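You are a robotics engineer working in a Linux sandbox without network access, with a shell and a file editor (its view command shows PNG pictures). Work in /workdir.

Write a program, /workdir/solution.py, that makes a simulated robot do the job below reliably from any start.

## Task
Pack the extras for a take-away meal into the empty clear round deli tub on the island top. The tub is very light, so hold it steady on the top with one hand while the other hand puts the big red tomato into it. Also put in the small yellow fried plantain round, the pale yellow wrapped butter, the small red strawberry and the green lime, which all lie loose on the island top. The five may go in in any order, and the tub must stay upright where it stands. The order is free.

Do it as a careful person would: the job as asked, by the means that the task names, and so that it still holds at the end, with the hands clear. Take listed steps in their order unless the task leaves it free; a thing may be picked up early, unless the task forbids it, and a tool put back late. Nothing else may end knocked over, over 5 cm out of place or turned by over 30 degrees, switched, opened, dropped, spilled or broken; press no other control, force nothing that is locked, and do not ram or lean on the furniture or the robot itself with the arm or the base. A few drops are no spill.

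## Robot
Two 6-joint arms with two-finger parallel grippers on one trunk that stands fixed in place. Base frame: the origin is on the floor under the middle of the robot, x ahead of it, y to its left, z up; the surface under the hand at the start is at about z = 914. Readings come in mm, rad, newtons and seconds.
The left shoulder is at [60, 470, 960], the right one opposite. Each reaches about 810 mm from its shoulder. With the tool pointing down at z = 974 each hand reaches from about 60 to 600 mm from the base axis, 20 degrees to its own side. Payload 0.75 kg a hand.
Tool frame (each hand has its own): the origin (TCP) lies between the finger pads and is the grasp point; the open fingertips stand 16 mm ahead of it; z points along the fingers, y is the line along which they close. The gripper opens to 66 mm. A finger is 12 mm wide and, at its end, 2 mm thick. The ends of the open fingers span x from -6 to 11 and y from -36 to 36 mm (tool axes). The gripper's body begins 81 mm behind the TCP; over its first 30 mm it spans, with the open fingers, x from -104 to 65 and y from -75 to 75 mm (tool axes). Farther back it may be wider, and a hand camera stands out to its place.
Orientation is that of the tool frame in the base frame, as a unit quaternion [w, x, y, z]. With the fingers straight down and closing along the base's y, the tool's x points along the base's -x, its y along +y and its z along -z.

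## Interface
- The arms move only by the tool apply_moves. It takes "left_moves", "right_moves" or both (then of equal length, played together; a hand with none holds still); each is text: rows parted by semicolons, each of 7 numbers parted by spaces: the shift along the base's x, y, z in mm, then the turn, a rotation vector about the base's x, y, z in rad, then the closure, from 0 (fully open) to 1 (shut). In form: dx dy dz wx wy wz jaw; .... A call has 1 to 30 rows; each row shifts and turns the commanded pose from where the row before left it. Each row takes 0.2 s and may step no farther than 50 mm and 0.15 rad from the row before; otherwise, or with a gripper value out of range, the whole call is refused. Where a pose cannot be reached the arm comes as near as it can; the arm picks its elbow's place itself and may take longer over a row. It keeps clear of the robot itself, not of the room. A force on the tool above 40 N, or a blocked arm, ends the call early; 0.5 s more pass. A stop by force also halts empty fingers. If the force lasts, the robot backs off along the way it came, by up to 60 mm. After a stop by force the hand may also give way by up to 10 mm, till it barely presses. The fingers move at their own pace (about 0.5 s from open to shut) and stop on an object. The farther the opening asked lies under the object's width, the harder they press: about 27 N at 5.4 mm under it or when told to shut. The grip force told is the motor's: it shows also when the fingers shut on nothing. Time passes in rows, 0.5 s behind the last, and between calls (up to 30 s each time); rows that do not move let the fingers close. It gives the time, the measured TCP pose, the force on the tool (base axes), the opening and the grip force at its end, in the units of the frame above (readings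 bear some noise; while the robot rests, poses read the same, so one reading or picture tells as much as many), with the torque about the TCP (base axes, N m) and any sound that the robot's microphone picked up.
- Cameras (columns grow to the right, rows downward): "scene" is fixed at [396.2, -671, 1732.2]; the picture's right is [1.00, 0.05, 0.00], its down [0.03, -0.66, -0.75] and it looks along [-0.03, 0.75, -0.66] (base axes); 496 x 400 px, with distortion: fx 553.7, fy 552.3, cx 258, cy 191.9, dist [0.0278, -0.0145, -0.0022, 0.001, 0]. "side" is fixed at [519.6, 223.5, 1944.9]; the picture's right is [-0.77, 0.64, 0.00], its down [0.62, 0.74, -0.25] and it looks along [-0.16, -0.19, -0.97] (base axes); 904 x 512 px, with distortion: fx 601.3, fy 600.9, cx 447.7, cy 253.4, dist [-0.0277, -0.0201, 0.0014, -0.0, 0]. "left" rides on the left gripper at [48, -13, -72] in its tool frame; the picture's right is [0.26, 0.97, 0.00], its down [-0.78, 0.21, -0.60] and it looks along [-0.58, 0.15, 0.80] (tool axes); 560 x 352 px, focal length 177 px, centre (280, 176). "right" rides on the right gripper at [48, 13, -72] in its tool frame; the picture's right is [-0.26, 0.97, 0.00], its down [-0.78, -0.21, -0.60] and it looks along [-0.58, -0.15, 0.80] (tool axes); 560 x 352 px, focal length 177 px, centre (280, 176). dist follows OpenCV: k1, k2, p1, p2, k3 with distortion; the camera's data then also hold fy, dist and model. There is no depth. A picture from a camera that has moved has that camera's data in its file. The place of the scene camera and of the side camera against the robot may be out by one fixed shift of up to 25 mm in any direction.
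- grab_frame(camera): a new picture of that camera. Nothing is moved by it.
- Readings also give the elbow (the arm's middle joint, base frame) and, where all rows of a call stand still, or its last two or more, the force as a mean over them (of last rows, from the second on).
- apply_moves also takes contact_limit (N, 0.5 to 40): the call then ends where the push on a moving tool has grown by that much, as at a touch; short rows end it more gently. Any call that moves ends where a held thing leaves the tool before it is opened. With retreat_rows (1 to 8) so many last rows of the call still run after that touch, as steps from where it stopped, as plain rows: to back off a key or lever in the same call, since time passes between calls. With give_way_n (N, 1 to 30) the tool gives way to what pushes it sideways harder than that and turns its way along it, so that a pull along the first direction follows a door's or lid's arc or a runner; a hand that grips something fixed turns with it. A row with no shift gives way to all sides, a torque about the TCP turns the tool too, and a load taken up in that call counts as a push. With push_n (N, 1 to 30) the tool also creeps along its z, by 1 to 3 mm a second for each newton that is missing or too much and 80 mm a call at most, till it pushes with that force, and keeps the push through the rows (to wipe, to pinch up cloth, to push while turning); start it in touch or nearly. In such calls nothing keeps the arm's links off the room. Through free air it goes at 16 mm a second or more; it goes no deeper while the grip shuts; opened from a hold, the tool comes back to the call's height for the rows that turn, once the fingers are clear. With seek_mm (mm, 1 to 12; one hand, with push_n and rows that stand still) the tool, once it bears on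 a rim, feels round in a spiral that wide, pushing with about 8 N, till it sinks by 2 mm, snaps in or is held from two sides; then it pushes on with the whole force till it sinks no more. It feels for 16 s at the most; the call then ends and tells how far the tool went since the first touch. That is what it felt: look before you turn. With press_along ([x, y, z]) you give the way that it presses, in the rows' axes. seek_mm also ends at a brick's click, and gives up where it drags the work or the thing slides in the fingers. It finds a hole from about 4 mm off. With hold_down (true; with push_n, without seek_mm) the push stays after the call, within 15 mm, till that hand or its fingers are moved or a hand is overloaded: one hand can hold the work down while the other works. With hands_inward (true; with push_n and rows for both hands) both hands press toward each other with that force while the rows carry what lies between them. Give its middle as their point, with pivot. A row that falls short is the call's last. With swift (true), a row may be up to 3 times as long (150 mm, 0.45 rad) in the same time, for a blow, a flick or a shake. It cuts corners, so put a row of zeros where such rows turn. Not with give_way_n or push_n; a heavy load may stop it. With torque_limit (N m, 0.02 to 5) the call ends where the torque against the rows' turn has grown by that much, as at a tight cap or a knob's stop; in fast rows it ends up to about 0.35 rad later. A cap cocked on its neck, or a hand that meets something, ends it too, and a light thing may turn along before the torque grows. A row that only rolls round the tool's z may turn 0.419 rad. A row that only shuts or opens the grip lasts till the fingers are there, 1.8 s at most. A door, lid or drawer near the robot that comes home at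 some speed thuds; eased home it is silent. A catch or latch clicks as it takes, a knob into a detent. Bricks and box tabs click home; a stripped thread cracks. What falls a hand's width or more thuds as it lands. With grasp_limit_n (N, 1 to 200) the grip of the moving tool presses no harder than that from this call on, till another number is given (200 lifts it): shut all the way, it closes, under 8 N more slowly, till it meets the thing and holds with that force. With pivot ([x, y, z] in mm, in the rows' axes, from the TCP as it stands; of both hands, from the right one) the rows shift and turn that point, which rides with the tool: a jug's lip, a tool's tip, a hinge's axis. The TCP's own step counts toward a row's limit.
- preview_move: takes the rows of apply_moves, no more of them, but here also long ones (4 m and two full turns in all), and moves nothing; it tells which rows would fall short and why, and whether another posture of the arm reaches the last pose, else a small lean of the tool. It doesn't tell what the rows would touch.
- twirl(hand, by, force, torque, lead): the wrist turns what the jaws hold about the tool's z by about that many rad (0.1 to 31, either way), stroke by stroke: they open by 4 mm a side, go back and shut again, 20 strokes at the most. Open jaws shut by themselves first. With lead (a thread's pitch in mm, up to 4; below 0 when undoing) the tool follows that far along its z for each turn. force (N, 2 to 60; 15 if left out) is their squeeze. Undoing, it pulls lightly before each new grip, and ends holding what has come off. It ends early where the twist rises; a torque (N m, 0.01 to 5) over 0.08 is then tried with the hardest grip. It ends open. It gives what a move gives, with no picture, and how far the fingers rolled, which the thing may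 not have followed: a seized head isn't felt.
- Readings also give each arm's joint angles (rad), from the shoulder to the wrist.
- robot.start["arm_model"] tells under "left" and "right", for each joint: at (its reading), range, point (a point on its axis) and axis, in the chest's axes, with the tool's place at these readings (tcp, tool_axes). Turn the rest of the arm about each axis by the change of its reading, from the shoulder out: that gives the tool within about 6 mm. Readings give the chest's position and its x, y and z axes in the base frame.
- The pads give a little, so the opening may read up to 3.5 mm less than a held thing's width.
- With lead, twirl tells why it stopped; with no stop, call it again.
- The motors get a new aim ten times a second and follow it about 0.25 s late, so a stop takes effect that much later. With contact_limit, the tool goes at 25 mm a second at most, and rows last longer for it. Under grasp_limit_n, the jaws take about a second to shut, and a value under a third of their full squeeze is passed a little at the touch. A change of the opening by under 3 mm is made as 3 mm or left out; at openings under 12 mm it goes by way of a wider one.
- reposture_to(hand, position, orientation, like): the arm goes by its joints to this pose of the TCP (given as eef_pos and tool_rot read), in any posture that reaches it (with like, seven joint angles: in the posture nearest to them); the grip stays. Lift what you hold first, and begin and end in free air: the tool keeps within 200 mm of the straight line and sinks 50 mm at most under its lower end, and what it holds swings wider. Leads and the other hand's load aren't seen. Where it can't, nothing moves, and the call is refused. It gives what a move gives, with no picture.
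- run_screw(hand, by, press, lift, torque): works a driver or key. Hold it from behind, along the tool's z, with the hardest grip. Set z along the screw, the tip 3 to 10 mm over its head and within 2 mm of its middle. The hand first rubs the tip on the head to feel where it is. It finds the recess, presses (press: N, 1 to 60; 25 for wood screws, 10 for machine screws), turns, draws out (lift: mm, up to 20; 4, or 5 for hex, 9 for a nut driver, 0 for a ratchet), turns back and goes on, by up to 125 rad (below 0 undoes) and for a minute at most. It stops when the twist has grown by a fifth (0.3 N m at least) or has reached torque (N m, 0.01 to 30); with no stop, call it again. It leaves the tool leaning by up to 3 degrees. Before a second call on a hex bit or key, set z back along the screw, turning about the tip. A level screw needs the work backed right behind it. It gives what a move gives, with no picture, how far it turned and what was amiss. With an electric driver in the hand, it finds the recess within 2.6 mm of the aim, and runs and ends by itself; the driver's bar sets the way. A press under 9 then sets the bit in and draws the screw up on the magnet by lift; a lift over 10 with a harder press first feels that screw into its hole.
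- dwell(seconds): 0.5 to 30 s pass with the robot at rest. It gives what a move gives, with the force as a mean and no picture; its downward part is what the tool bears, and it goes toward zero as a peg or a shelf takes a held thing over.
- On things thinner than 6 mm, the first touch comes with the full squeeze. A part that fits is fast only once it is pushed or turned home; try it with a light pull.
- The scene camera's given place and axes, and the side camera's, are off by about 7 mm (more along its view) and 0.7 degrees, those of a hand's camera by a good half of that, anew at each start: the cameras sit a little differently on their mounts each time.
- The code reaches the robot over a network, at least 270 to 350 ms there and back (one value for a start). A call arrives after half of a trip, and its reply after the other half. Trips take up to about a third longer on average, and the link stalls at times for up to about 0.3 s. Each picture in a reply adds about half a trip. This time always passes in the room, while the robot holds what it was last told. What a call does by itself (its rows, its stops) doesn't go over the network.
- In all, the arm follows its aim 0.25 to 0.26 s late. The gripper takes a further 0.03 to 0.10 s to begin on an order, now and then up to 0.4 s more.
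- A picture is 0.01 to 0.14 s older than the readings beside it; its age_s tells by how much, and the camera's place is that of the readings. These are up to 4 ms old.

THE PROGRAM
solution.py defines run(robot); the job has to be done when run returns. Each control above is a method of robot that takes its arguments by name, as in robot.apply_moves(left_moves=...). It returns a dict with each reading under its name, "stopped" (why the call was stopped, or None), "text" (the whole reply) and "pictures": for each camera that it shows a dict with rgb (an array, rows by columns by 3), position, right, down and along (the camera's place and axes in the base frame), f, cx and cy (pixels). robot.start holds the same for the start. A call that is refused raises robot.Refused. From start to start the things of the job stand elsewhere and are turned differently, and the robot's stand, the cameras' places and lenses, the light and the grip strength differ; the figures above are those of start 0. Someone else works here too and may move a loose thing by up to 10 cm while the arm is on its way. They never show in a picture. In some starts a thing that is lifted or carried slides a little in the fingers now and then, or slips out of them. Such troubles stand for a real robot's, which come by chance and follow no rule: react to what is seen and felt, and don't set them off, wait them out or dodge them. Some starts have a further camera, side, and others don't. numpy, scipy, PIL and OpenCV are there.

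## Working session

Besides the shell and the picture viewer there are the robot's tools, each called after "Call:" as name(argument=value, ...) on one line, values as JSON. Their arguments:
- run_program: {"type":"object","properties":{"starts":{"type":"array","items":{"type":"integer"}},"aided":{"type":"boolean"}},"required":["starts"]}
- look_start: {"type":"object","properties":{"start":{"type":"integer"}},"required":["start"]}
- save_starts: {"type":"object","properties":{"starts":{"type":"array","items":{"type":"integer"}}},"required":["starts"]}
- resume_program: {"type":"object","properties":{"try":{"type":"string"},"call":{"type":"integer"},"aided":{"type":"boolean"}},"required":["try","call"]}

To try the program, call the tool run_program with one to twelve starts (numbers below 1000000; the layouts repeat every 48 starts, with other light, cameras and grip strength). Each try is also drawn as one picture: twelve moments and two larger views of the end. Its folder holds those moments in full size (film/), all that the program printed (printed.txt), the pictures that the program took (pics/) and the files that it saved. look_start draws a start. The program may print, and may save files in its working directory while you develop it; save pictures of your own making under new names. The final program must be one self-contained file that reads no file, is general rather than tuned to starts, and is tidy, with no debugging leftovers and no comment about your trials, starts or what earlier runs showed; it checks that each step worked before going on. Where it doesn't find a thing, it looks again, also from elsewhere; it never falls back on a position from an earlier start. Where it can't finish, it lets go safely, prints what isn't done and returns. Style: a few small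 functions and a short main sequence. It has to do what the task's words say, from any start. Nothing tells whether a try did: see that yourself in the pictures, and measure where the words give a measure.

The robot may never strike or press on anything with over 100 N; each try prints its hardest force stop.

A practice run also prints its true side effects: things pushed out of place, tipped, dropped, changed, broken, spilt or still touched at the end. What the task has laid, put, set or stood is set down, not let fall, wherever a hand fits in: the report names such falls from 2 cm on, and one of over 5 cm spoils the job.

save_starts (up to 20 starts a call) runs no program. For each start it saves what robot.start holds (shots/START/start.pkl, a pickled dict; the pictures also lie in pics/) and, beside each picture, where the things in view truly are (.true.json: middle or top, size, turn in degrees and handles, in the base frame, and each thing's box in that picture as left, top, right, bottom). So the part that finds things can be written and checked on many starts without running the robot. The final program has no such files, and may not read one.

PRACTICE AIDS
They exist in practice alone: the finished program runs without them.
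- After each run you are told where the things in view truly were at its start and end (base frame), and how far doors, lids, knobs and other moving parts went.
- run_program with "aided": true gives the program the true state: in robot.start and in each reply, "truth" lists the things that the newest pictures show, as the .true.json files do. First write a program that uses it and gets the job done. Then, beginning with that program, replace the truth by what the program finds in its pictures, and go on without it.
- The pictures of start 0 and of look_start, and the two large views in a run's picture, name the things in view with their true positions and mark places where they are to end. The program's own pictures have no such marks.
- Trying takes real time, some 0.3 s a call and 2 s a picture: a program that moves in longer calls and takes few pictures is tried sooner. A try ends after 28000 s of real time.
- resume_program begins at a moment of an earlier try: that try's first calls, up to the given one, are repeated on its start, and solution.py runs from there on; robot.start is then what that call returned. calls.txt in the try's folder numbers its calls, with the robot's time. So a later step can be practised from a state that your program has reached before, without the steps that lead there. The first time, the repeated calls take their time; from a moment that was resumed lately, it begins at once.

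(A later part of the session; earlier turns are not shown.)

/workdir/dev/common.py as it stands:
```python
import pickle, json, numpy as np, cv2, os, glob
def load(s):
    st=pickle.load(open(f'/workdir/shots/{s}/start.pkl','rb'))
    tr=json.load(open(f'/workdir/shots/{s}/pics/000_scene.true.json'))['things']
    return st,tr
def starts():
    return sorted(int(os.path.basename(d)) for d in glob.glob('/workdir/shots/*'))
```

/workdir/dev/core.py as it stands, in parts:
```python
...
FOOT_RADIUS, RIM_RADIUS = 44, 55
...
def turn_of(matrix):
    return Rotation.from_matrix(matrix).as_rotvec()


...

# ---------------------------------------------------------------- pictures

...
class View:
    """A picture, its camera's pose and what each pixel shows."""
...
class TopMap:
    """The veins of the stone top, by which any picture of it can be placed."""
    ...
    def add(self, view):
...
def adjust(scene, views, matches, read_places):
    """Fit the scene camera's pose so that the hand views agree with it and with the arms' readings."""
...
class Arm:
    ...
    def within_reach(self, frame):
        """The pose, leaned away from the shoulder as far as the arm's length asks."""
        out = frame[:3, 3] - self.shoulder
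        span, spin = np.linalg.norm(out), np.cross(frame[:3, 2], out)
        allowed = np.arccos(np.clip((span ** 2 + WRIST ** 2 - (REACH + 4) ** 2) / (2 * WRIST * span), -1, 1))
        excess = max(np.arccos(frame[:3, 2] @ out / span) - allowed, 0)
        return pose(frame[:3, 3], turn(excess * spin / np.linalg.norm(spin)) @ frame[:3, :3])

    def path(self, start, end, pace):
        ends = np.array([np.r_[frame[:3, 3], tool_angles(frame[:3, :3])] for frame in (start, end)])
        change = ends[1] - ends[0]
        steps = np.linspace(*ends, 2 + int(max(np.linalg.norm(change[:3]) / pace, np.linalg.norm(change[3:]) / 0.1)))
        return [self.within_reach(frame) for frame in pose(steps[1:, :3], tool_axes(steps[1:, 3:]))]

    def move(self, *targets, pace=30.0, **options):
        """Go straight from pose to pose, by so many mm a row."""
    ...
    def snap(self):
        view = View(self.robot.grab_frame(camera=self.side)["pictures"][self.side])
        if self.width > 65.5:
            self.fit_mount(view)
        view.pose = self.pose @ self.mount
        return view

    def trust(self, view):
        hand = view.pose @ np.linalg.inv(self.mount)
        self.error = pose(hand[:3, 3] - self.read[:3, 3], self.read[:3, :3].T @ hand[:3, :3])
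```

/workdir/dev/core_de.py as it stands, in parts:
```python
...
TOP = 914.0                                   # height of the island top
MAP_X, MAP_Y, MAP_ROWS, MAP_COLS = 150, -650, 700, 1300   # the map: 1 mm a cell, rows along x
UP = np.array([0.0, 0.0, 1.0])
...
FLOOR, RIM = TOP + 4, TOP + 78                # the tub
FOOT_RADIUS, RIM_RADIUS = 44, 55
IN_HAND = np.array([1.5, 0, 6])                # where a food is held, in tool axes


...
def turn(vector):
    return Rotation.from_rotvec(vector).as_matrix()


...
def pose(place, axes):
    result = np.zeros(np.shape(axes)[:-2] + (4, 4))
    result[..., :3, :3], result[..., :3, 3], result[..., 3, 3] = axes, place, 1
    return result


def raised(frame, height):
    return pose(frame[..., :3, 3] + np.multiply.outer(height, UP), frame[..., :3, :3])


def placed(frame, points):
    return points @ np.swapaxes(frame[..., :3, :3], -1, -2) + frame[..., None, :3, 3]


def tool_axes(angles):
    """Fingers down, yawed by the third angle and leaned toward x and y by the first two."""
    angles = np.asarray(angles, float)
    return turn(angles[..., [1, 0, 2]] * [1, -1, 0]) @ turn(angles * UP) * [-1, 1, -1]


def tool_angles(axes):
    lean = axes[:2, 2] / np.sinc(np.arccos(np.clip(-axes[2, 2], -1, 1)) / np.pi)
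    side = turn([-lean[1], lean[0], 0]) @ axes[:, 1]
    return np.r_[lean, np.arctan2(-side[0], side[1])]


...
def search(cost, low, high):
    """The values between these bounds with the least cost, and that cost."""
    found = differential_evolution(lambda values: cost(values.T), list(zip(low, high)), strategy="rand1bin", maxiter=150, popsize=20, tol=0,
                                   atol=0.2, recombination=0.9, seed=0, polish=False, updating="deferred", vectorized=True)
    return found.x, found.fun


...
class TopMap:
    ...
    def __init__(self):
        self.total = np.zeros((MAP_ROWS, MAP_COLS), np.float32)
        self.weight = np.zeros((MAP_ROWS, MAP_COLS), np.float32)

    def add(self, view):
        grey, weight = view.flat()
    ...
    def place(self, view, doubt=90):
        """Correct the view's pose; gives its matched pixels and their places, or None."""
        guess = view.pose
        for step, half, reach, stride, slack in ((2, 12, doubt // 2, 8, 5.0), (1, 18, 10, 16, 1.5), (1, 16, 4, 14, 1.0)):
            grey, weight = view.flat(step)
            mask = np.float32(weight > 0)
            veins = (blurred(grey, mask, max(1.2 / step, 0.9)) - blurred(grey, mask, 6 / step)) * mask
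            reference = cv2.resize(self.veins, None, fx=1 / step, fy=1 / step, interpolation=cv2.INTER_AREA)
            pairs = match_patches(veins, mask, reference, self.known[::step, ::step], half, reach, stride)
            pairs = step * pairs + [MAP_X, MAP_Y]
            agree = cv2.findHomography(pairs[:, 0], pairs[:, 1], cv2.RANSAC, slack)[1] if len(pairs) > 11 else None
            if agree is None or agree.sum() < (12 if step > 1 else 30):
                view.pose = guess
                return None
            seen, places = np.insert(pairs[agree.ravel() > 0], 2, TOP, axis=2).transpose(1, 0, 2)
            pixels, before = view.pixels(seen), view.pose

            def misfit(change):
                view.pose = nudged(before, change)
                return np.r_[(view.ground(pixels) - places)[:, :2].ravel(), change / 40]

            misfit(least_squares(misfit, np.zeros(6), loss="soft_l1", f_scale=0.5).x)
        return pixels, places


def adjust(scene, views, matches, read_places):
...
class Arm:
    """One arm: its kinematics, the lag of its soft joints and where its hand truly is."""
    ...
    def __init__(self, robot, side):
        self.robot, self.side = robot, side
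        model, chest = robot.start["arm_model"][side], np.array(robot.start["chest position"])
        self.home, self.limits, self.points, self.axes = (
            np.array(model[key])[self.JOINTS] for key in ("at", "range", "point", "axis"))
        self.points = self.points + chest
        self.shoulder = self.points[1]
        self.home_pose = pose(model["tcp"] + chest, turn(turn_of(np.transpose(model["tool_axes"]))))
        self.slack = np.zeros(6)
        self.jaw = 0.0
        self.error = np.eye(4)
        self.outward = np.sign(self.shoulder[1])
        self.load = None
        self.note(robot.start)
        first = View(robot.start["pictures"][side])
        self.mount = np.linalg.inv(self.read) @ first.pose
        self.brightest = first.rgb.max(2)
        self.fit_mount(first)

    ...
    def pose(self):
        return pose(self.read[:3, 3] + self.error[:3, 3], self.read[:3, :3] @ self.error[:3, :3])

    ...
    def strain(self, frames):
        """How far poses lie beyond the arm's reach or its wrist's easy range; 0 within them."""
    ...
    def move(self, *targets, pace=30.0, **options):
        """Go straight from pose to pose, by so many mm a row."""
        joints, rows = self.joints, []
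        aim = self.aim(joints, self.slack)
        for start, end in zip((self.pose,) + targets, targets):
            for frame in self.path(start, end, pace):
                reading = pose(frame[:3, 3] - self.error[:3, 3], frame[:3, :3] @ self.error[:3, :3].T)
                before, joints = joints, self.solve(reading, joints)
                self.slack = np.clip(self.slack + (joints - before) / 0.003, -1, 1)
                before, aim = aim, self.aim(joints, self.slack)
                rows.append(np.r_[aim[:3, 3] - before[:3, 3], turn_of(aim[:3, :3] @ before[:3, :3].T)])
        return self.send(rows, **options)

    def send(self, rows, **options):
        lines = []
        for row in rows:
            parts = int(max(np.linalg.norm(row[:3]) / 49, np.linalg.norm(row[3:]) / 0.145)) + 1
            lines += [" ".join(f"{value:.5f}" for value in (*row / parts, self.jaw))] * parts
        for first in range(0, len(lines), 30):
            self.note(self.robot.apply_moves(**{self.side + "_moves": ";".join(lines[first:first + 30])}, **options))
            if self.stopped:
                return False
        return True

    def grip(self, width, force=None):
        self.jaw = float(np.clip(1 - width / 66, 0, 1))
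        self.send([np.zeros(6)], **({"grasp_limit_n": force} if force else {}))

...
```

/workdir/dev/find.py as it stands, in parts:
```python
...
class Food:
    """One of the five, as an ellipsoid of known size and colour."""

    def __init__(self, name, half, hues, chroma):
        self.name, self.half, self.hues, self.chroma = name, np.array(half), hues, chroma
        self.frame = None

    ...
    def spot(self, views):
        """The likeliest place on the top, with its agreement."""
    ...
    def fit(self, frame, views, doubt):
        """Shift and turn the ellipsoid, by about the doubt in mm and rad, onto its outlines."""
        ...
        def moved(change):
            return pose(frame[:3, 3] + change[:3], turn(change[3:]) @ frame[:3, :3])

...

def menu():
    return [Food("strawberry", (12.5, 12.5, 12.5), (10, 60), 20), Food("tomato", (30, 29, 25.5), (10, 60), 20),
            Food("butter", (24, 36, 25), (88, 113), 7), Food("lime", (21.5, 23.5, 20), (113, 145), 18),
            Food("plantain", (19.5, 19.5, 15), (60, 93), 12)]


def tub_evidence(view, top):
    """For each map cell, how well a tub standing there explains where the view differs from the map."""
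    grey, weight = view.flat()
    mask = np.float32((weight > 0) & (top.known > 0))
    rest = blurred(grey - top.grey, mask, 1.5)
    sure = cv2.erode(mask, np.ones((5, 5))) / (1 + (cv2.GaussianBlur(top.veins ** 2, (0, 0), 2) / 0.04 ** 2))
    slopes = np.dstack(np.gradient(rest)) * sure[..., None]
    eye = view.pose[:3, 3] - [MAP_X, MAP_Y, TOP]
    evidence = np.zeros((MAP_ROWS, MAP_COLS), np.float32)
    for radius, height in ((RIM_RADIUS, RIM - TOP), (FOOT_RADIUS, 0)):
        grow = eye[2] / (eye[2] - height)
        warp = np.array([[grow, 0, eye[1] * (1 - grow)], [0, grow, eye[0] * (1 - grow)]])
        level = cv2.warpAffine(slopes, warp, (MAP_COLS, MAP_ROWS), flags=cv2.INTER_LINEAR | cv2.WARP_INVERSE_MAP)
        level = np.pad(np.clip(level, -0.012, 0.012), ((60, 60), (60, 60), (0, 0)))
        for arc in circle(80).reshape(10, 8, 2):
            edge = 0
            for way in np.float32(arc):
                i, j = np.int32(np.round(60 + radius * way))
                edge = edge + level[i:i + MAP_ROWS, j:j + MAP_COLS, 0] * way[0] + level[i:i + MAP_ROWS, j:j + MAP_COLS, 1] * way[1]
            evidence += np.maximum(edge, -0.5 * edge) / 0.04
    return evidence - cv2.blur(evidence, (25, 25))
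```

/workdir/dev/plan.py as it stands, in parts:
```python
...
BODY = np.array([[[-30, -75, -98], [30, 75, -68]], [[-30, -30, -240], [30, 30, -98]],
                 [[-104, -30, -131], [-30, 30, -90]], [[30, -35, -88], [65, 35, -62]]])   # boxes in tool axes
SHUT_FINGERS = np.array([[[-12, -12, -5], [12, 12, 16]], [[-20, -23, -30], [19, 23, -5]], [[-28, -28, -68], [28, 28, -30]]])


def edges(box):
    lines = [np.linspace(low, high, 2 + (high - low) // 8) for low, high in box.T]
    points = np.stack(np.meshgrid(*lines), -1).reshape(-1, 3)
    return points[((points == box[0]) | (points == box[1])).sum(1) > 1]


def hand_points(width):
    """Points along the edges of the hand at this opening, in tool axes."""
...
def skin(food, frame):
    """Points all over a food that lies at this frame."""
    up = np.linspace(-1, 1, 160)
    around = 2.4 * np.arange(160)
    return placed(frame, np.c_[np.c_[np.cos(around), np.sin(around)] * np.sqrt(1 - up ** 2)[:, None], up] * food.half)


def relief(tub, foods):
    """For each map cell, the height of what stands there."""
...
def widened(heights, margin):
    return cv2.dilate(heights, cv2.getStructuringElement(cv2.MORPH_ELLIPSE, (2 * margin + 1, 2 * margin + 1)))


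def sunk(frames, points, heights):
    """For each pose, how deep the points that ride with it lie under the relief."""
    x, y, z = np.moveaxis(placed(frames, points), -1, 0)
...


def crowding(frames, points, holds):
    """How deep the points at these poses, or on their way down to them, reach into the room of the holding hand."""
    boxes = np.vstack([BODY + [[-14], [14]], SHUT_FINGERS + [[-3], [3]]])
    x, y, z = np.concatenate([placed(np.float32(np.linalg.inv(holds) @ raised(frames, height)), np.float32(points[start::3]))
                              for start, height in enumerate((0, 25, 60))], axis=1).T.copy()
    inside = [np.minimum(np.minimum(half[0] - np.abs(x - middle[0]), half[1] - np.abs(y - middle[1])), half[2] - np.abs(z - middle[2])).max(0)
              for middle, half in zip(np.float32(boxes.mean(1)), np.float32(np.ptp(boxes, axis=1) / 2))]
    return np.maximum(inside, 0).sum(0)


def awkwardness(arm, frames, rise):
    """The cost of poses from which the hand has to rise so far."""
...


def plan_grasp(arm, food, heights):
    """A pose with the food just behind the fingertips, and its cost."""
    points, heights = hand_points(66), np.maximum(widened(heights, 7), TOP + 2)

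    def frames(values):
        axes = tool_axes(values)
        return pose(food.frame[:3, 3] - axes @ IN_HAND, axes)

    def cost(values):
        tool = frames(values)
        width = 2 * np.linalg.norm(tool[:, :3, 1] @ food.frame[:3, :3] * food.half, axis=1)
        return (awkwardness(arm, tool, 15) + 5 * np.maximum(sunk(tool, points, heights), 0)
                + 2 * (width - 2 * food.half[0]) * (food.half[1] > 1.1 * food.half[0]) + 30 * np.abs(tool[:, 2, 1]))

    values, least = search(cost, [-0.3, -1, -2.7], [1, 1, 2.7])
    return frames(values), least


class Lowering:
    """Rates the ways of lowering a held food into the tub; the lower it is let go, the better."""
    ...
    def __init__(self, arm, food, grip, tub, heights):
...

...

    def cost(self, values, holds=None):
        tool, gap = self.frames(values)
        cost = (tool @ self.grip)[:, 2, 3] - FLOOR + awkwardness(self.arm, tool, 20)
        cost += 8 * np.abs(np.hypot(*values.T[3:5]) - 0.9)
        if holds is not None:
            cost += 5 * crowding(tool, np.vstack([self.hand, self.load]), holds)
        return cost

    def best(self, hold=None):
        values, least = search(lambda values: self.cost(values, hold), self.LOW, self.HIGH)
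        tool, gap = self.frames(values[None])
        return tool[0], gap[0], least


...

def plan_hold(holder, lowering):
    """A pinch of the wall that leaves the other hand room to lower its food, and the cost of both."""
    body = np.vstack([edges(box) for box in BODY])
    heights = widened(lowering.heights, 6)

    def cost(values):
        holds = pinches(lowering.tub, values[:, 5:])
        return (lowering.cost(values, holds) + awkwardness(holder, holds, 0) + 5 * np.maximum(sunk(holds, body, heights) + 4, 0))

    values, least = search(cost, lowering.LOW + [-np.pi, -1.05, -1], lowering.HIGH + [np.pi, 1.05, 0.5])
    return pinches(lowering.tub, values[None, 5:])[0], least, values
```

```bash
cd /workdir/dev; rm core_de.py; python3 - <<'E'
s=open('core.py').read()
s=s.replace("IN_HAND = np.array([1.5, 0, 6])                # where a food is held, in tool axes\n","GRIP_FORCE = 5\n\n\nclass Setback(Exception):\n    \"\"\"A step did not work.\"\"\"\n")
s=s.replace('''            if self.stopped:
                return False
        return True
''','''            if self.stopped:
                raise Setback(self.stopped)
''')
s=s.replace("return self.send(rows, **options)","self.send(rows, **options)")
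s=s.replace('''    def grip(self, width, force=None):
        self.jaw = float(np.clip(1 - width / 66, 0, 1))
        self.send([np.zeros(6)], **({"grasp_limit_n": force} if force else {}))''','''    def open_to(self, width):
        self.jaw = float(np.clip(1 - width / 66, 0, 1))
        self.send([np.zeros(6)], grasp_limit_n=GRIP_FORCE)''')
s=s.replace("        self.load = None\n","        self.load = self.grip = None   # the food in the hand, and its frame in tool axes\n")
s=s.replace('''        self.weight = np.zeros((MAP_ROWS, MAP_COLS), np.float32)
''','''        self.weight = np.zeros((MAP_ROWS, MAP_COLS), np.float32)
        self.bare = np.zeros((MAP_ROWS, MAP_COLS), np.uint8)
''')
s=s.replace('''f_scale=0.5).x)
        return pixels, places''','''f_scale=0.5).x)
        for i, j in np.int32(places[:, :2] - [MAP_X, MAP_Y]):
            self.bare[i - 15:i + 15, j - 15:j + 15] = 1
        return pixels, places''')
open('core.py','w').write(s)

s=open('find.py').read()
s=s.replace('''    def __init__(self, name, half, hues, chroma):
        self.name, self.half, self.hues, self.chroma = name, np.array(half), hues, chroma
        self.frame = None''','''    def __init__(self, name, half, hues, chroma, depth):
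        self.name, self.half, self.hues, self.chroma = name, np.array(half), hues, chroma
        self.in_hand = np.array([1.5, 0, depth])   # where its middle is held, in tool axes
        self.frame, self.packed = None, False''')
s=s[:s.index("def menu")]+'''def menu():
    """The five in the order of packing."""
    return [Food("strawberry", (12.5, 12.5, 12.5), (10, 60), 20, 7), Food("tomato", (29, 29, 25), (10, 60), 20, 13),
            Food("butter", (24, 36, 25), (88, 113), 7, 10), Food("lime", (21.5, 23.5, 20), (113, 145), 18, 8),
            Food("plantain", (19.5, 19.5, 15), (60, 93), 12, 9)]


'''+s[s.index("def tub_evidence"):]
open('find.py','w').write(s)

s=open('plan.py').read()
s=s.replace("axes @ IN_HAND","axes @ food.in_hand")
s=s.replace('''def plan_grasp(arm, food, heights):''','''def near(frame, low, high):
    """Bounds narrowed to about the lean and yaw of a pose, if one is given."""
    if frame is None:
        return low, high
    angles = tool_angles(frame[:3, :3])
    return np.r_[angles - [0.1, 0.1, 0.3], low[3:]], np.r_[angles + [0.1, 0.1, 0.3], high[3:]]


def plan_grasp(arm, food, heights, like=None):''')
s=s.replace("search(cost, [-0.3, -1, -2.7], [1, 1, 2.7])","search(cost, *near(like, [-0.3, -1, -2.7], [1, 1, 2.7]))")
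s=s.replace('''    def best(self, hold=None):
        values, least = search(lambda values: self.cost(values, hold), self.LOW, self.HIGH)''','''    def best(self, hold=None, like=None):
        values, least = search(lambda values: self.cost(values, hold), *near(like, self.LOW, self.HIGH))''')
s=s.replace("        return tool[0], gap[0], least","        return tool[0], least")
s=s.replace('''boxes = np.vstack([BODY + [[-14], [14]], SHUT_FINGERS + [[-3], [3]]])''','''boxes = np.vstack([BODY + [[-14], [14]], fingers + [[-3], [3]]])''').replace("def crowding(frames, points, holds):","def crowding(frames, points, holds, fingers):")
s=s.replace('''SHUT_FINGERS = np.array([[[-12, -12, -5], [12, 12, 16]], [[-20, -23, -30], [19, 23, -5]], [[-28, -28, -68], [28, 28, -30]]])
''','''FINGER = np.array([[[-9, 0, 1], [11, 9, 16]], [[-16, 0, -18], [16, 17, 1]], [[-27, 0, -68], [28, 25, -18]]])
''')
s=s.replace('''def crowding(frames, points, holds, fingers):''','''def crowding(frames, points, holds, width):''')
s=s.replace('''    boxes = np.vstack([BODY + [[-14], [14]], fingers + [[-3], [3]]])''','''    finger = FINGER + [0, width / 2, 0] + [[-3], [3]]
    boxes = np.vstack([BODY + [[-14], [14]], finger, finger[:, ::-1] * [1, -1, 1]])''')
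s=s.replace("np.float32(np.ptp(boxes, axis=1) / 2)","np.float32(np.ptp(boxes, axis=1) / 2)")
s=s.replace('''    def cost(self, values, holds=None):''','''    def cost(self, values, hold=None):''').replace('''        if holds is not None:
            cost += 5 * crowding(tool, np.vstack([self.hand, self.load]), holds)''','''        if hold:
            cost += 5 * crowding(tool, np.vstack([self.hand, self.load]), *hold)''')
s=s[:s.index("def plan_hold")]+'''def presses(tub, values):
    """Poses that lay the open fingers on the rim, by bearing and lean."""
    bearing, lean = values.T
    axes = tool_axes(np.c_[lean * np.cos(bearing), lean * np.sin(bearing), bearing])
    touch = np.r_[tub, RIM] - 41 * np.c_[np.cos(bearing), np.sin(bearing), 0 * bearing]
    return pose(touch - axes @ [10, 0, 5], axes)


def plan_hold(holder, lowering):
    """A hold on the tub that leaves the other hand room: its pose and opening, and the cost of both hands."""
    body, heights, plans = np.vstack([edges(box) for box in BODY]), widened(lowering.heights, 6), []
    for poses, width, low, high, extra in ((pinches, 4, [-np.pi, -1.1, -1], [np.pi, 1.1, 0.5], 0), (presses, 66, [-1.6, 1.15], [1.6, 1.35], 10)):
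        def cost(values):
            holds = poses(lowering.tub, values[:, 5:])
            return (lowering.cost(values, (holds, width)) + 5 * np.maximum(sunk(holds, body, heights) + 4, 0)
                    + 5 * holder.strain(holds) + 200 * np.maximum(np.abs(np.arctan2(-holds[:, 0, 1], holds[:, 1, 1])) - 2.7, 0))

        values, least = search(cost, lowering.LOW + low, lowering.HIGH + high)
        plans.append(((poses(lowering.tub, values[None, 5:])[0], width), least + extra))
    print("   hold", [round(plan[1], 1) for plan in plans])
    return min(plans, key=lambda plan: plan[1])


def plan_handover(arm, partner, heights, bare):
    """A pose that sets the held food down on free top where the other hand reaches it."""
    room = cv2.distanceTransform(np.uint8((bare > 0) & (heights <= TOP)), cv2.DIST_L2, 5)
    points, load, heights = hand_points(66), skin(arm.load, arm.grip), np.maximum(widened(heights, 10), TOP)

    def frames(values):
        tool = pose(np.c_[values[:, :2], 0 * values[:, 0]], turn(values[:, 2:] * UP) @ arm.pose[:3, :3])
        return raised(tool, TOP + 2 - placed(tool, load)[..., 2].min(1))

    def cost(values):
        tool = frames(values)
        return (awkwardness(arm, tool, 15) + 5 * np.maximum(sunk(tool, points, heights), 0)
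                + 0.5 * np.maximum(70 - room[tuple(np.int32(values[:, :2] - [MAP_X, MAP_Y]).T)], 0)
                + 0.15 * np.maximum(np.linalg.norm(values[:, :2] - partner.shoulder[:2], axis=1) - 560, 0))

    return frames(search(cost, [280, -250, -1.5], [600, 250, 1.5])[0][None])[0]
'''
open('plan.py','w').write(s)
E
cat > p1.py <<'E'
exec(open('core.py').read()+open('find.py').read()+open('plan.py').read())
from common import load
import sys,time
np.set_printoptions(precision=2,suppress=True,linewidth=200)
class R: pass
def setup(s):
    st,tr=load(s); r=R(); r.start=st
    arms=[Arm(r,'left'),Arm(r,'right')]
    foods=menu()
    import json,glob
    T={}
    for fn in glob.glob(f'/workdir/shots/{s}/pics/*.true.json'):
        for t in json.load(open(fn))['things']: T[t['name']]=t
    for f in foods:
        t=[t for n,t in T.items() if f.name in n][0]
        f.frame=pose([*t['centre'][:2],TOP+f.half[2]],turn(np.radians(t['yaw']+90)*UP))
    return arms,foods,np.array(T['empty deli tub']['centre'][:2])
if __name__=='__main__':
  for s in map(int,sys.argv[1:]):
    arms,foods,tub=setup(s)
    print('start',s,[int(np.linalg.norm(tub-a.shoulder[:2])) for a in arms])
    f=foods[1]; H=relief(tub,foods[2:])
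    for a in arms:
        if np.linalg.norm(tub-a.shoulder[:2])>700: continue
        low=Lowering(a,f,pose(f.in_hand,np.eye(3)),tub,H); b=arms[a is arms[0]]
        hold,c=plan_hold(b,low); tool,c2=low.best(hold)
        print('  ',a.side,'free %.1f held %.1f'%(low.best()[1],c2),hold[1],tool_angles(hold[0][:3,:3]),hold[0][:3,3]-[*tub,TOP],'strain',b.strain(hold[0][None]),'put',tool_angles(tool[:3,:3]),(tool@low.grip)[:3,3]-[*tub,TOP])
E
time python3 p1.py 0 1 2 3 4 5 6 7 8 15 17 20 21 38
```

```text
start 0 [556, 793]
   hold [np.float64(171.8), np.float64(60.0)]
   left free 48.2 held 49.1 66 [0.38 1.14 1.25] [-13.27 -39.93  89.13] strain [0.] put [ 0.24 -0.11 -0.25] [12.7  -5.36 49.67]
start 1 [675, 577]
   hold [np.float64(71.2), np.float64(80.9)]
   left free 62.7 held 72.3 4 [0.14 0.9  1.23] [ 51.33 -17.35  82.16] strain [0.] put [ 0.46 -0.37 -0.91] [-0.55 14.76 71.36]
   hold [np.float64(65.4), np.float64(68.5)]
   right free 48.7 held 63.6 4 [ 0.31 -1.06 -1.13] [49.2  22.28 80.79] strain [0.] put [-0.09  0.39 -1.6 ] [-6.41  1.07 60.46]
start 2 [553, 664]
   hold [np.float64(66.9), np.float64(59.5)]
   left free 48.7 held 51.1 66 [-0.02  1.15  1.59] [  0.63 -41.47  89.17] strain [0.] put [ 0.15 -0.19  1.65] [  8.17 -10.02  50.71]
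   hold [np.float64(68.6), np.float64(94.5)]
   right free 59.9 held 68.6 4 [-0.71 -0.85 -2.43] [-36.18  40.1   80.79] strain [0.] put [0.48 0.39 1.  ] [10.87 -5.36 66.59]
start 3 [563, 750]
   hold [np.float64(64.6), np.float64(59.1)]
   left free 48.4 held 49.0 66 [0.05 1.19 1.53] [ -1.87 -41.94  89.14] strain [0.] put [ 0.04 -0.16  1.56] [  2.5  -10.69  47.87]
start 4 [571, 657]
   hold [np.float64(65.4), np.float64(60.4)]
   left free 48.5 held 49.6 66 [ 1.26 -0.13 -0.1 ] [-42.56   4.39  89.04] strain [0.] put [ 0.12 -0.16  0.07] [ 6.68 -8.04 49.62]
   hold [np.float64(70.0), np.float64(91.7)]
   right free 58.4 held 64.6 4 [ 0.06 -1.07 -1.36] [53.03 10.45 81.07] strain [0.] put [0.18 0.58 1.12] [-1.59 10.08 61.89]
start 5 [579, 700]
   hold [np.float64(66.5), np.float64(64.6)]
   left free 48.6 held 51.0 66 [0.03 1.15 1.54] [ -1.14 -41.52  89.17] strain [0.] put [ 0.14 -0.19  1.54] [ 8.31 -9.96 50.75]
start 6 [654, 658]
   hold [np.float64(70.5), np.float64(75.7)]
   left free 58.4 held 67.2 4 [0.14 0.95 1.26] [ 51.73 -16.    81.86] strain [0.] put [ 0.21 -0.58 -1.13] [-1.25 -7.68 63.39]
   hold [np.float64(69.7), np.float64(75.8)]
   right free 59.2 held 69.3 4 [ 0.42 -1.02 -1.02] [46.69 27.15 80.79] strain [0.] put [0.28 0.42 0.9 ] [-9.16 -8.29 68.01]
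start 7 [689, 639]
   hold [np.float64(73.8), np.float64(83.8)]
   left free 66.4 held 73.8 4 [0.27 0.97 1.14] [ 49.41 -22.06  81.54] strain [0.] put [ 0.5  -0.41 -0.78] [-6.44 11.77 72.12]
   hold [np.float64(69.0), np.float64(72.2)]
   right free 54.3 held 66.8 4 [ 0.38 -0.95  2.11] [46.83 27.06 81.43] strain [0.] put [0.33 0.3  1.11] [  3.44 -11.28  65.57]
start 8 [629, 683]
   hold [np.float64(67.4), np.float64(72.0)]
   left free 52.9 held 66.5 4 [0.43 1.   1.01] [ 46.23 -27.97  80.97] strain [0.] put [ 0.1  -0.52 -1.12] [-7.39 -5.76 63.98]
   hold [np.float64(73.6), np.float64(83.2)]
   right free 66.6 held 73.1 4 [-0.56 -0.91  0.86] [-41.59  34.52  81.1 ] strain [0.] put [0.41 0.53 1.11] [ 5.68 -9.09 70.19]
start 15 [534, 717]
   hold [np.float64(64.8), np.float64(58.4)]
   left free 48.8 held 48.7 66 [-0.02  1.21  1.59] [  0.84 -42.15  89.12] strain [0.] put [ 0.25 -0.02  0.11] [13.   -0.59 49.41]
start 17 [491, 775]
   hold [np.float64(82.3), np.float64(60.7)]
   left free 48.4 held 48.3 66 [0.09 1.28 1.5 ] [ -3.15 -42.89  89.  ] strain [0.] put [ 0.04 -0.11  1.56] [ 2.34 -7.97 46.68]
start 20 [682, 725]
   hold [np.float64(75.9), np.float64(83.1)]
   left free 64.5 held 73.4 4 [0.62 0.86 0.78] [ 38.78 -37.66  81.15] strain [0.] put [ 0.37 -0.48 -0.92] [-11.6   15.96  74.02]
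start 21 [489, 772]
   hold [np.float64(71.1), np.float64(59.1)]
   left free 48.4 held 48.8 66 [0.09 1.27 1.5 ] [ -3.08 -42.7   89.03] strain [0.] put [ 0.02 -0.19  1.49] [  0.91 -11.7   48.24]
start 38 [592, 561]
   hold [np.float64(65.8), np.float64(69.2)]
   left free 49.3 held 70.9 4 [0.74 0.53 0.45] [ 23.9  -48.63  82.17] strain [0.] put [-0.08 -0.51 -1.58] [-3.28 13.58 69.64]
   hold [np.float64(66.0), np.float64(61.0)]
   right free 48.6 held 52.8 66 [1.18 0.43 0.34] [-40.17 -14.43  89.05] strain [0.] put [0.1  0.19 0.09] [ 9.29 10.15 53.88]
real	0m32.864s
user	0m31.552s
sys	0m0.510s
```

```bash
cd /workdir/dev; cat > job.py <<'E'


# ---------------------------------------------------------------- the job

class Job:
    """What is known of the top, and the steps of packing."""

    def __init__(self, robot):
        self.robot = robot
        self.arms = [Arm(robot, "left"), Arm(robot, "right")]
        self.foods = menu()
        self.tub = self.top = self.scene_pose = None
        self.steadied = False

    def other(self, arm):
        return self.arms[arm is self.arms[0]]

    def heights(self, without=None):
        loads = [without] + [arm.load for arm in self.arms]
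        return relief(self.tub, [food for food in self.foods if food.frame is not None and food not in loads])

    # looking

    def scene(self):
        view = View(self.robot.grab_frame(camera="scene")["pictures"]["scene"])
        view.pose = self.scene_pose
        return view

    def look(self, arm):
        view = arm.snap()
        if self.top.place(view, 50):
            arm.trust(view)
        return view

    def tour(self, top, shift=0):
        """Pictures from above the top by both hands, each with its matches and its place as read."""
        shots = []
        for arm in self.arms:
            for x, y, z, lean in ((300, 120, 1130, 0.45), (400, 160, 1110, 0.5), (330, 340, 1130, 0.4)):
                arm.move(pose([x + shift, (y - shift) * arm.outward, z], tool_axes([lean, -0.1 * arm.outward, -0.2 * arm.outward])))
                view = arm.snap()
                matches = top.place(view)
                if matches:
                    arm.trust(view)
                    shots.append((view, matches, (arm.read @ arm.mount)[:3, 3]))
            self.park(arm)
        if len(shots) < 2:
            raise Setback("the cameras do not show the island top")
        return zip(*shots)

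    def survey(self):
        scene, rough = View(self.robot.start["pictures"]["scene"]), TopMap()
        rough.add(scene)
        views, matches, places = self.tour(rough)
        adjust(scene, views, matches, places)
        self.scene_pose, self.top = scene.pose, TopMap()
        views = [scene, *views]
        for view in views:
            self.top.add(view)
        self.top.bare = rough.bare
        self.find_all(views)

    def find_all(self, views):
        self.find_tub(views)
        for food in self.foods:
            if not food.packed:
                agreement, frame = food.spot(views)
                food.frame = food.fit(frame, views, ON_TOP) if agreement > 0.5 else None

    def find_tub(self, views):
        """Follow the tub; gives how far it has moved."""
        evidence = sum(tub_evidence(view, self.top) for view in views)
        x, y = np.ogrid[MAP_X:MAP_X + MAP_ROWS, MAP_Y:MAP_Y + MAP_COLS]
        if self.tub is not None:
            away = np.hypot(x - self.tub[0], y - self.tub[1])
            evidence = evidence - np.interp(away, [0, 4, 12, 120, 130], [0, 1, 4, 4, 50]) * np.sqrt(len(views))
        before, self.tub = self.tub, np.unravel_index(evidence.argmax(), evidence.shape) + np.array([MAP_X, MAP_Y], float)
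        shift = self.tub - (self.tub if before is None else before)
        for food in self.foods:
            if food.packed:
                food.frame[:2, 3] += shift
        return np.linalg.norm(shift)

    def follow(self, food, views):
        """Find a loose food again; gives how far it has moved."""
        before, (agreement, frame) = food.frame, food.spot(views)
        if agreement < max(0.5, food.agreement(before, views) + 0.15):
            frame = before
        food.frame = food.fit(pose([*frame[:2, 3], TOP + food.half[2]], before[:3, :3]), views, ON_TOP)
        if food.agreement(food.frame, views) < 0.4:
            raise Setback(f"the {food.name} is not where it was")
        return np.linalg.norm(food.frame[:3, 3] - before[:3, 3])

    # moving

    def clear(self, arm, frames, margin):
        """The height of the TCP from which the hand and its load clear all things at these poses."""
        points = np.vstack([hand_points(arm.width)] + ([skin(arm.load, arm.grip)] if arm.load else []))
        return (frames[..., 2, 3] + sunk(frames, points, widened(self.heights(), margin))).max() + margin

    def travel(self, arm, target):
        level = self.clear(arm, np.array([arm.pose, *arm.path(arm.pose, target, 15)]), 15)
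        arm.move(*(raised(frame, max(level - frame[2, 3], 0)) for frame in (arm.pose, target)))

    def park(self, arm):
        place = pose([290, 420 * arm.outward, 1130], tool_axes([0.3, 0, 0]))
        if np.linalg.norm(arm.pose[:3, 3] - place[:3, 3]) > 20:
            arm.move(raised(arm.pose, max(1080 - arm.pose[2, 3], 0)), place, pace=45)

    def lower(self, arm, target):
        arm.move(raised(target, 22), pace=20)
        arm.move(target, pace=8)

    def let_go(self, arm):
        if arm.load:
            arm.load.frame, arm.load = arm.pose @ arm.grip, None
        arm.open_to(arm.width + 6)
        arm.move(raised(arm.pose, 30), pace=10)
        arm.move(raised(arm.pose, 45))
        arm.open_to(66)

    # steps

    def pick(self, arm, food):
        self.park(self.other(arm))
        for _ in range(4):
            grasp, cost = plan_grasp(arm, food, self.heights(food))
            if cost > HOPELESS:
                raise Setback(f"the {food.name} is out of reach")
            self.travel(arm, raised(grasp, 60))
            if self.follow(food, [self.look(arm), self.scene()]) < 12:
                break
        self.lower(arm, plan_grasp(arm, food, self.heights(food), grasp)[0])
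        arm.open_to(0)
        arm.load, arm.grip = food, np.linalg.inv(arm.pose) @ food.frame
        arm.grip[1, 3] = 0
        self.check_grip(arm)
        arm.move(raised(arm.pose, 30), pace=12)
        self.check_grip(arm)

    def check_grip(self, arm):
        if not 0.6 < arm.width / (2 * arm.load.half[0]) < 1.35:
            raise Setback(f"the {arm.load.name} is not in the hand")

    def set_down(self, arm):
        place = plan_handover(arm, self.other(arm), self.heights(), self.top.bare)
        self.travel(arm, raised(place, 25))
        self.look(arm)
        self.lower(arm, place)
        self.let_go(arm)

    def lowering(self, arm, food):
        grip = arm.grip if arm.load else pose(food.in_hand, tool_axes([0, 0, np.pi / 2]))
        return Lowering(arm, food, grip, self.tub, self.heights(food))

    def steady(self, holder, arm):
        """Take hold of the tub, out of the other hand's way; gives the hold."""
        self.travel(arm, pose([self.tub[0] - 80, self.tub[1] + 230 * arm.outward, 1000], tool_axes([0.15, -0.15 * arm.outward, 0])))
        for _ in range(3):
            before, (hold, width), cost = self.tub, *plan_hold(holder, self.lowering(arm, arm.load))
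            if cost > HOPELESS + 60:
                raise Setback("the other hand can't hold the tub")
            holder.open_to(max(width, 30))
            self.travel(holder, raised(hold, 45))
            if self.find_tub([self.look(holder), self.scene()]) < 10:
                break
        hold[:2, 3] += self.tub - before
        if width < 66:
            self.lower(holder, hold)
            holder.open_to(0)
        else:
            self.lower(holder, raised(hold, 3))
            holder.send([np.zeros(6)] * 10, push_n=2, press_along=[0, 0, -1], hold_down=True)
        return holder.pose, width

    def put_in(self, arm, hold=None):
        food = arm.load
        for _ in range(3):
            release, cost = self.lowering(arm, food).best(hold)
            self.travel(arm, raised(release, self.clear(arm, release, 15) - release[2, 3]))
            views = [self.look(arm)]
            if hold or self.find_tub(views + [self.scene()]) < 10:
                break
        self.check_grip(arm)
        self.lower(arm, self.lowering(arm, food).best(hold, release)[0])
        self.let_go(arm)

    def check_packed(self, arm, food):
        axes = arm.within_reach(pose([*self.tub, 1080], tool_axes([0.2, -0.15 * arm.outward, -0.5 * arm.outward])))[:3, :3]
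        self.travel(arm, pose(np.r_[self.tub, RIM] - axes @ (arm.mount[:3, 3] + [-25, 0, 160]), axes))
        views = [self.look(arm), self.scene()]
        food.packed = True
        self.find_tub(views)
        for inside in self.foods:
            if inside is food or inside.packed and inside.name != "strawberry":
                inside.frame = inside.fit(inside.frame, views, IN_TUB)
        food.packed = food.agreement(food.frame, views) > 0.3 and np.linalg.norm(food.frame[:2, 3] - self.tub) < RIM_RADIUS - 8
        if not food.packed:
            raise Setback(f"the {food.name} did not stay in the tub")

    def pack(self, food):
        reaches = {arm: plan_grasp(arm, food, self.heights(food))[1] < HOPELESS for arm in self.arms}
        arm = min(self.arms, key=lambda arm: self.lowering(arm, food).best()[1] + 8 * (not reaches[arm]))
        partner = self.other(arm)
        if not reaches[arm]:
            self.pick(partner, food)
            self.set_down(partner)
        self.pick(arm, food)
        if food.name == "tomato":
            self.put_in(arm, self.steady(partner, arm))
            self.park(arm)
            partner.open_to(max(partner.width, 20))
            self.let_go(partner)
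            self.check_packed(partner, food)
        else:
            self.put_in(arm)
            self.check_packed(arm, food)


def run(robot):
    job = Job(robot)
    job.survey()
    for food in job.foods:
        job.pack(food)
    for arm in job.arms:
        job.park(arm)
E
sed -i 's/^GRIP_FORCE = 5/GRIP_FORCE = 5\nON_TOP = np.array([15, 15, 1, 0.1, 0.1, 3])   # doubt in the place (mm) and turn (rad) of a food\nIN_TUB = np.array([12, 12, 12, 0.4, 0.4, 0.4])\nHOPELESS = 30                                 # a plan that costs more is not tried/' core.py
sed -i 's/\[1.6, 1.35\], 10)/[1.6, 1.35], 25)/' plan.py
cat > debug.py <<'E'


# ================================================================ development only
import pickle as _pickle, time as _time, traceback as _tb, functools as _ft
np.set_printoptions(precision=1, suppress=True, linewidth=220)
_T, _LOG, _S = {}, [], dict(calls=0, t=0, job=None)


class _Robot:
    def __init__(s, robot):
        s._r = robot; s.start = robot.start; s.Refused = robot.Refused; s._note(robot.start)

    def _note(s, reply):
        for t in reply.get("truth") or []:
            for key in ("deli tub", "tomato", "strawberry", "butter", "lime", "plantain"):
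                if key in t["name"]: _T[key] = t
        _S["t"] = reply.get("time_s", _S["t"])

    def __getattr__(s, name):
        def call(**k):
            _S["calls"] += 1
            reply = getattr(s._r, name)(**k); s._note(reply)
            if reply.get("stopped"): _say("STOPPED", reply["stopped"])
            for line in reply.get("text", "").split("\n"):
                if any(w in line.lower() for w in ("short", "sound", "thud", "heard", "itself")): _say("TEXT", line[:200])
            return reply
        return call


def _say(*a): print("[%3d %3.0fs]" % (_S["calls"], _S["t"]), *a, flush=True)


def _state(job):
    tub = np.array(_T["deli tub"]["centre"][:2]) if _T else None
    if job.tub is None: return
    out = "tub %s" % job.tub + ("" if tub is None else " err %s tilt %s" % (job.tub - tub, _T["deli tub"]["tilt"]))
    for f in job.foods:
        if f.frame is None: out += " | %s None" % f.name[:4]; continue
        out += " | %s " % f.name[:4]
        if f.packed: out += "IN%s" % np.round(f.frame[:3, 3] - [*job.tub, TOP])
        if f.name in _T:
            c = np.array(_T[f.name]["centre"])
            out += ("true%s" % (c - [*tub, TOP])) if f.packed else "e%s" % np.round(f.frame[:3, 3] - c)
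        elif not f.packed: out += "%s" % np.round(f.frame[:3, 3])
    _say(out)


def _wrap(cls, name, before=None, after=None):
    plain = getattr(cls, name)

    @_ft.wraps(plain)
    def call(*a, **k):
        if before: before(*a, **k)
        result = plain(*a, **k)
        if after: after(result, *a, **k)
        return result
    setattr(cls, name, call)


def _names(a): return [getattr(x, "side", None) or getattr(x, "name", "") for x in a]


def _keep(view, tag):
    job = _S["job"]
    _LOG.append(dict(tag=tag, call=_S["calls"], rgb=cv2.imencode(".png", view.rgb)[1], lens=view.lens, view=view, truth=dict(_T),
                     hands=[(a.pose, a.width, a.load and a.load.name, a.grip, a.mount) for a in job.arms] if job else None,
                     foods={f.name: (None if f.frame is None else f.frame.copy(), f.packed) for f in job.foods} if job else None,
                     tub=job and job.tub))


def _settle():
    for entry in _LOG:
        if "view" in entry: entry["pose"] = entry.pop("view").pose


_wrap(Job, "__init__", after=lambda r, job, robot: _S.update(job=job))
for _n in ("pack", "pick", "set_down", "steady", "put_in", "check_packed", "recover"):
    if hasattr(Job, _n): _wrap(Job, _n, before=lambda job, *a, n=_n, **k: (_settle(), _say("==" if n in ("pack", "recover") else "--", n, *_names(a))))
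for _n in ("find_all", "check_packed"):
    _wrap(Job, _n, after=lambda r, job, *a: _state(job))
_wrap(Job, "scene", after=lambda v, job: _keep(v, "scene"))
_wrap(Arm, "snap", after=lambda v, arm: _keep(v, arm.side))
_wrap(Job, "survey", before=lambda job: _keep(View(job.robot.start["pictures"]["scene"]), "first"),
      after=lambda r, job: _S.update(top=(np.float16(job.top.grey), np.float16(job.top.weight), job.top.bare, job.scene_pose)))
_wrap(TopMap, "place", after=lambda r, top, view, *a: None if r else _say("NOT PLACED"))
_wrap(Arm, "trust", before=lambda arm, view: _S.update(e=arm.error),
      after=lambda r, arm, view: _say("   look", arm.side, "jump", arm.error[:3, 3] - _S["e"][:3, 3], np.degrees(turn_of(_S["e"][:3, :3].T @ arm.error[:3, :3]))))
_wrap(Job, "lower", after=lambda r, job, arm, target, *a, **k: _say("   lowered", arm.side, target[:3, 3] - [*job.tub, TOP], "ang", np.degrees(tool_angles(target[:3, :3])).round(), "err", arm.pose[:3, 3] - target[:3, 3], np.degrees(turn_of(arm.pose[:3, :3] @ target[:3, :3].T)), "F", arm.reply[arm.side + "_contact_force"],
      *(["load", (arm.pose @ arm.grip)[:3, 3] - [*job.tub, TOP], "true", np.array(_T[arm.load.name]["centre"]) - [*_T["deli tub"]["centre"][:2], TOP] if _T else ""] if arm.load else [])))
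_wrap(Arm, "open_to", after=lambda r, arm, w: w < 66 and _say("   jaw", arm.side, "%.1f" % w, "->", arm.width, arm.reply[arm.side + "_grasp_force"]))
_wrap(Job, "follow", after=lambda r, job, f, views: _say("   follow", f.name, "moved %.1f agree %.2f" % (r, f.agreement(f.frame, views)), f.frame[:3, 3] - (_T[f.name]["centre"] if _T else 0)))
_wrap(Job, "find_tub", after=lambda r, job, views: _say("   tub moved %.1f" % r, job.tub - (_T["deli tub"]["centre"][:2] if _T else 0), "tilt", _T and _T["deli tub"]["tilt"],
      ["%.1f/%.1f" % (e[tuple(np.int32(job.tub - [MAP_X, MAP_Y]))], e.max()) for e in _S.pop("ev")]))
_plain_evidence = tub_evidence


def tub_evidence(*a):
    e = _plain_evidence(*a); _S.setdefault("ev", []).append(e); return e


_plain_run = run


def run(robot):
    t0 = _time.time()
    try:
        _plain_run(_Robot(robot))
    except Exception:
        print(_tb.format_exc())
    _settle()
    _say("end; cpu %.0f real %.0f" % (_time.process_time(), _time.time() - t0))
    _pickle.dump((_LOG, _S.get("top")), open("log.pkl", "wb"))
E
cat > build.sh <<'E'
#!/bin/sh
cd /workdir/dev
cat core.py find.py plan.py job.py > final.py
if [ "$1" = final ]; then cp final.py ../solution.py; else cat final.py debug.py $1 > ../solution.py; fi
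python3 -m py_compile ../solution.py && wc -l final.py; rm -rf ../__pycache__
E
chmod +x build.sh; ./build.sh; python3 -c "import pyflakes" 2>&1
```

```text
876 final.py
Traceback (most recent call last):
  File "<string>", line 1, in <module>
    import pyflakes
ModuleNotFoundError: No module named 'pyflakes'
```

Call:
run_program(starts=[2], aided=true)

```text
start 2: the program ran to its end; ended at 24 s after 14 calls; force stops 0; side effects: none; picture: runs/008_start2/film.png
truly, at the start (base frame, mm): empty deli tub middle [444.0, 72.0, 953.0], turned 37.0 degrees; tomato middle [374.0, 337.0, 938.0], turned -173.0 degrees; fried plantain round middle [292.0, 125.0, 928.0], turned 158.0 degrees; wrapped butter middle [343.0, -70.0, 945.0], turned -46.0 degrees; hulled strawberry middle [544.0, -149.0, 927.0], turned 125.0 degrees; lime middle [465.0, -211.0, 933.0], turned 51.0 degrees; lid middle [633.0, -343.0, 1113.0], turned -170.0 degrees; lunch box drawer middle [423.0, 85.0, 768.0], slid to 0.0 (shut 0.0, open 298.0); lid middle [548.0, -425.0, 1032.0], turned 180.0 degrees
truly, at the end (base frame, mm): empty deli tub middle [444.0, 72.0, 953.0], turned 37.0 degrees; tomato middle [374.0, 337.0, 938.0], turned -173.0 degrees; fried plantain round middle [292.0, 125.0, 928.0], turned 158.0 degrees; wrapped butter middle [343.0, -70.0, 945.0], turned -46.0 degrees; hulled strawberry middle [544.0, -149.0, 927.0], turned 125.0 degrees; lime middle [465.0, -211.0, 933.0], turned 51.0 degrees; lid middle [548.0, -425.0, 1032.0], turned 180.0 degrees; yogurt tub middle [548.0, -425.0, 974.0], turned 180.0 degrees; empty blue sachet middle [460.0, -615.0, 925.0], turned -150.0 degrees; lid middle [633.0, -343.0, 1113.0], turned -170.0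 degrees; vacuum flask lid middle [633.0, -508.0, 1071.0], turned 155.0 degrees; kitchen scale tare button middle [594.0, 505.0, 933.0], slid to -0.0 (shut 0.0, open 2.0); oil bottle middle [633.0, -343.0, 1016.0], turned -170.0 degrees; vacuum flask middle [635.0, -505.0, 989.0], turned 155.0 degrees; folded salmon slice middle [467.0, -721.0, 981.0], turned 85.0 degrees; folded salmon slice middle [411.0, -748.0, 979.0], turned 163.0 degrees
truly, parts that move: lunch box drawer slides from 0 (shut) to 298 (open) mm: 0 at the start, 0 to 0 on the way, 0 at the end; kitchen scale tare button slides from 0 (shut) to 2 (open) mm: -0 at the start, -0 to -0 on the way, -0 at the end; probe thermometer on button slides from 0 (shut) to 3 (open) mm: -0 at the start, -0 to -0 on the way, -0 at the end
[  2   2s]    look left jump [-22.1   2.2   4.3] [-2.4 -0.4 -1.5]
[  4   6s]    look left jump [ 1.6  1.1 -1.8] [0.2 1.  0.5]
[  6   9s]    look left jump [-5.5  3.3  0.9] [ 0.1  0.9 -0.1]
[  9  14s]    look right jump [-24.2   0.3   2.6] [ 0.1 -1.8 -0.6]
[ 11  18s]    look right jump [4.1 1.7 0. ] [ 0.2  0.3 -0.1]
[ 13  21s]    look right jump [-1.2 -6.  -0.1] [0.5 0.4 0.3]
Traceback (most recent call last):
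  File "solution.py", line 983, in run
    _plain_run(_Robot(robot))
    ~~~~~~~~~~^^^^^^^^^^^^^^^
  File "solution.py", line 872, in run
    job.survey()
    ~~~~~~~~~~^^
  File "solution.py", line 930, in call
    result = plain(*a, **k)
  File "solution.py", line 705, in survey
    adjust(scene, views, matches, places)
    ~~~~~~^^^^^^^^^^^^^^^^^^^^^^^^^^^^^^^
  File "solution.py", line 199, in adjust
    cameras = [scene] + views
              ~~~~~~~~^~~~~~~
TypeError: can only concatenate list (not "tuple") to list

[ 14  24s] end; cpu 6 real 47
```

```bash
cd /workdir/dev; sed -i 's/    cameras = \[scene\] + views/    cameras = [scene, *views]/' core.py; python3 - <<'E'
s=open('job.py').read()
s=s.replace("        self.top.bare = rough.bare\n","        self.top.bare = rough.bare\n        for arm in self.arms:\n            arm.error[:3, 3] = 0\n")
open('job.py','w').write(s)
E
./build.sh; wc -l core.py find.py plan.py job.py
```

```text
878 final.py
  359 core.py
  109 find.py
  182 plan.py
  228 job.py
  878 total
```

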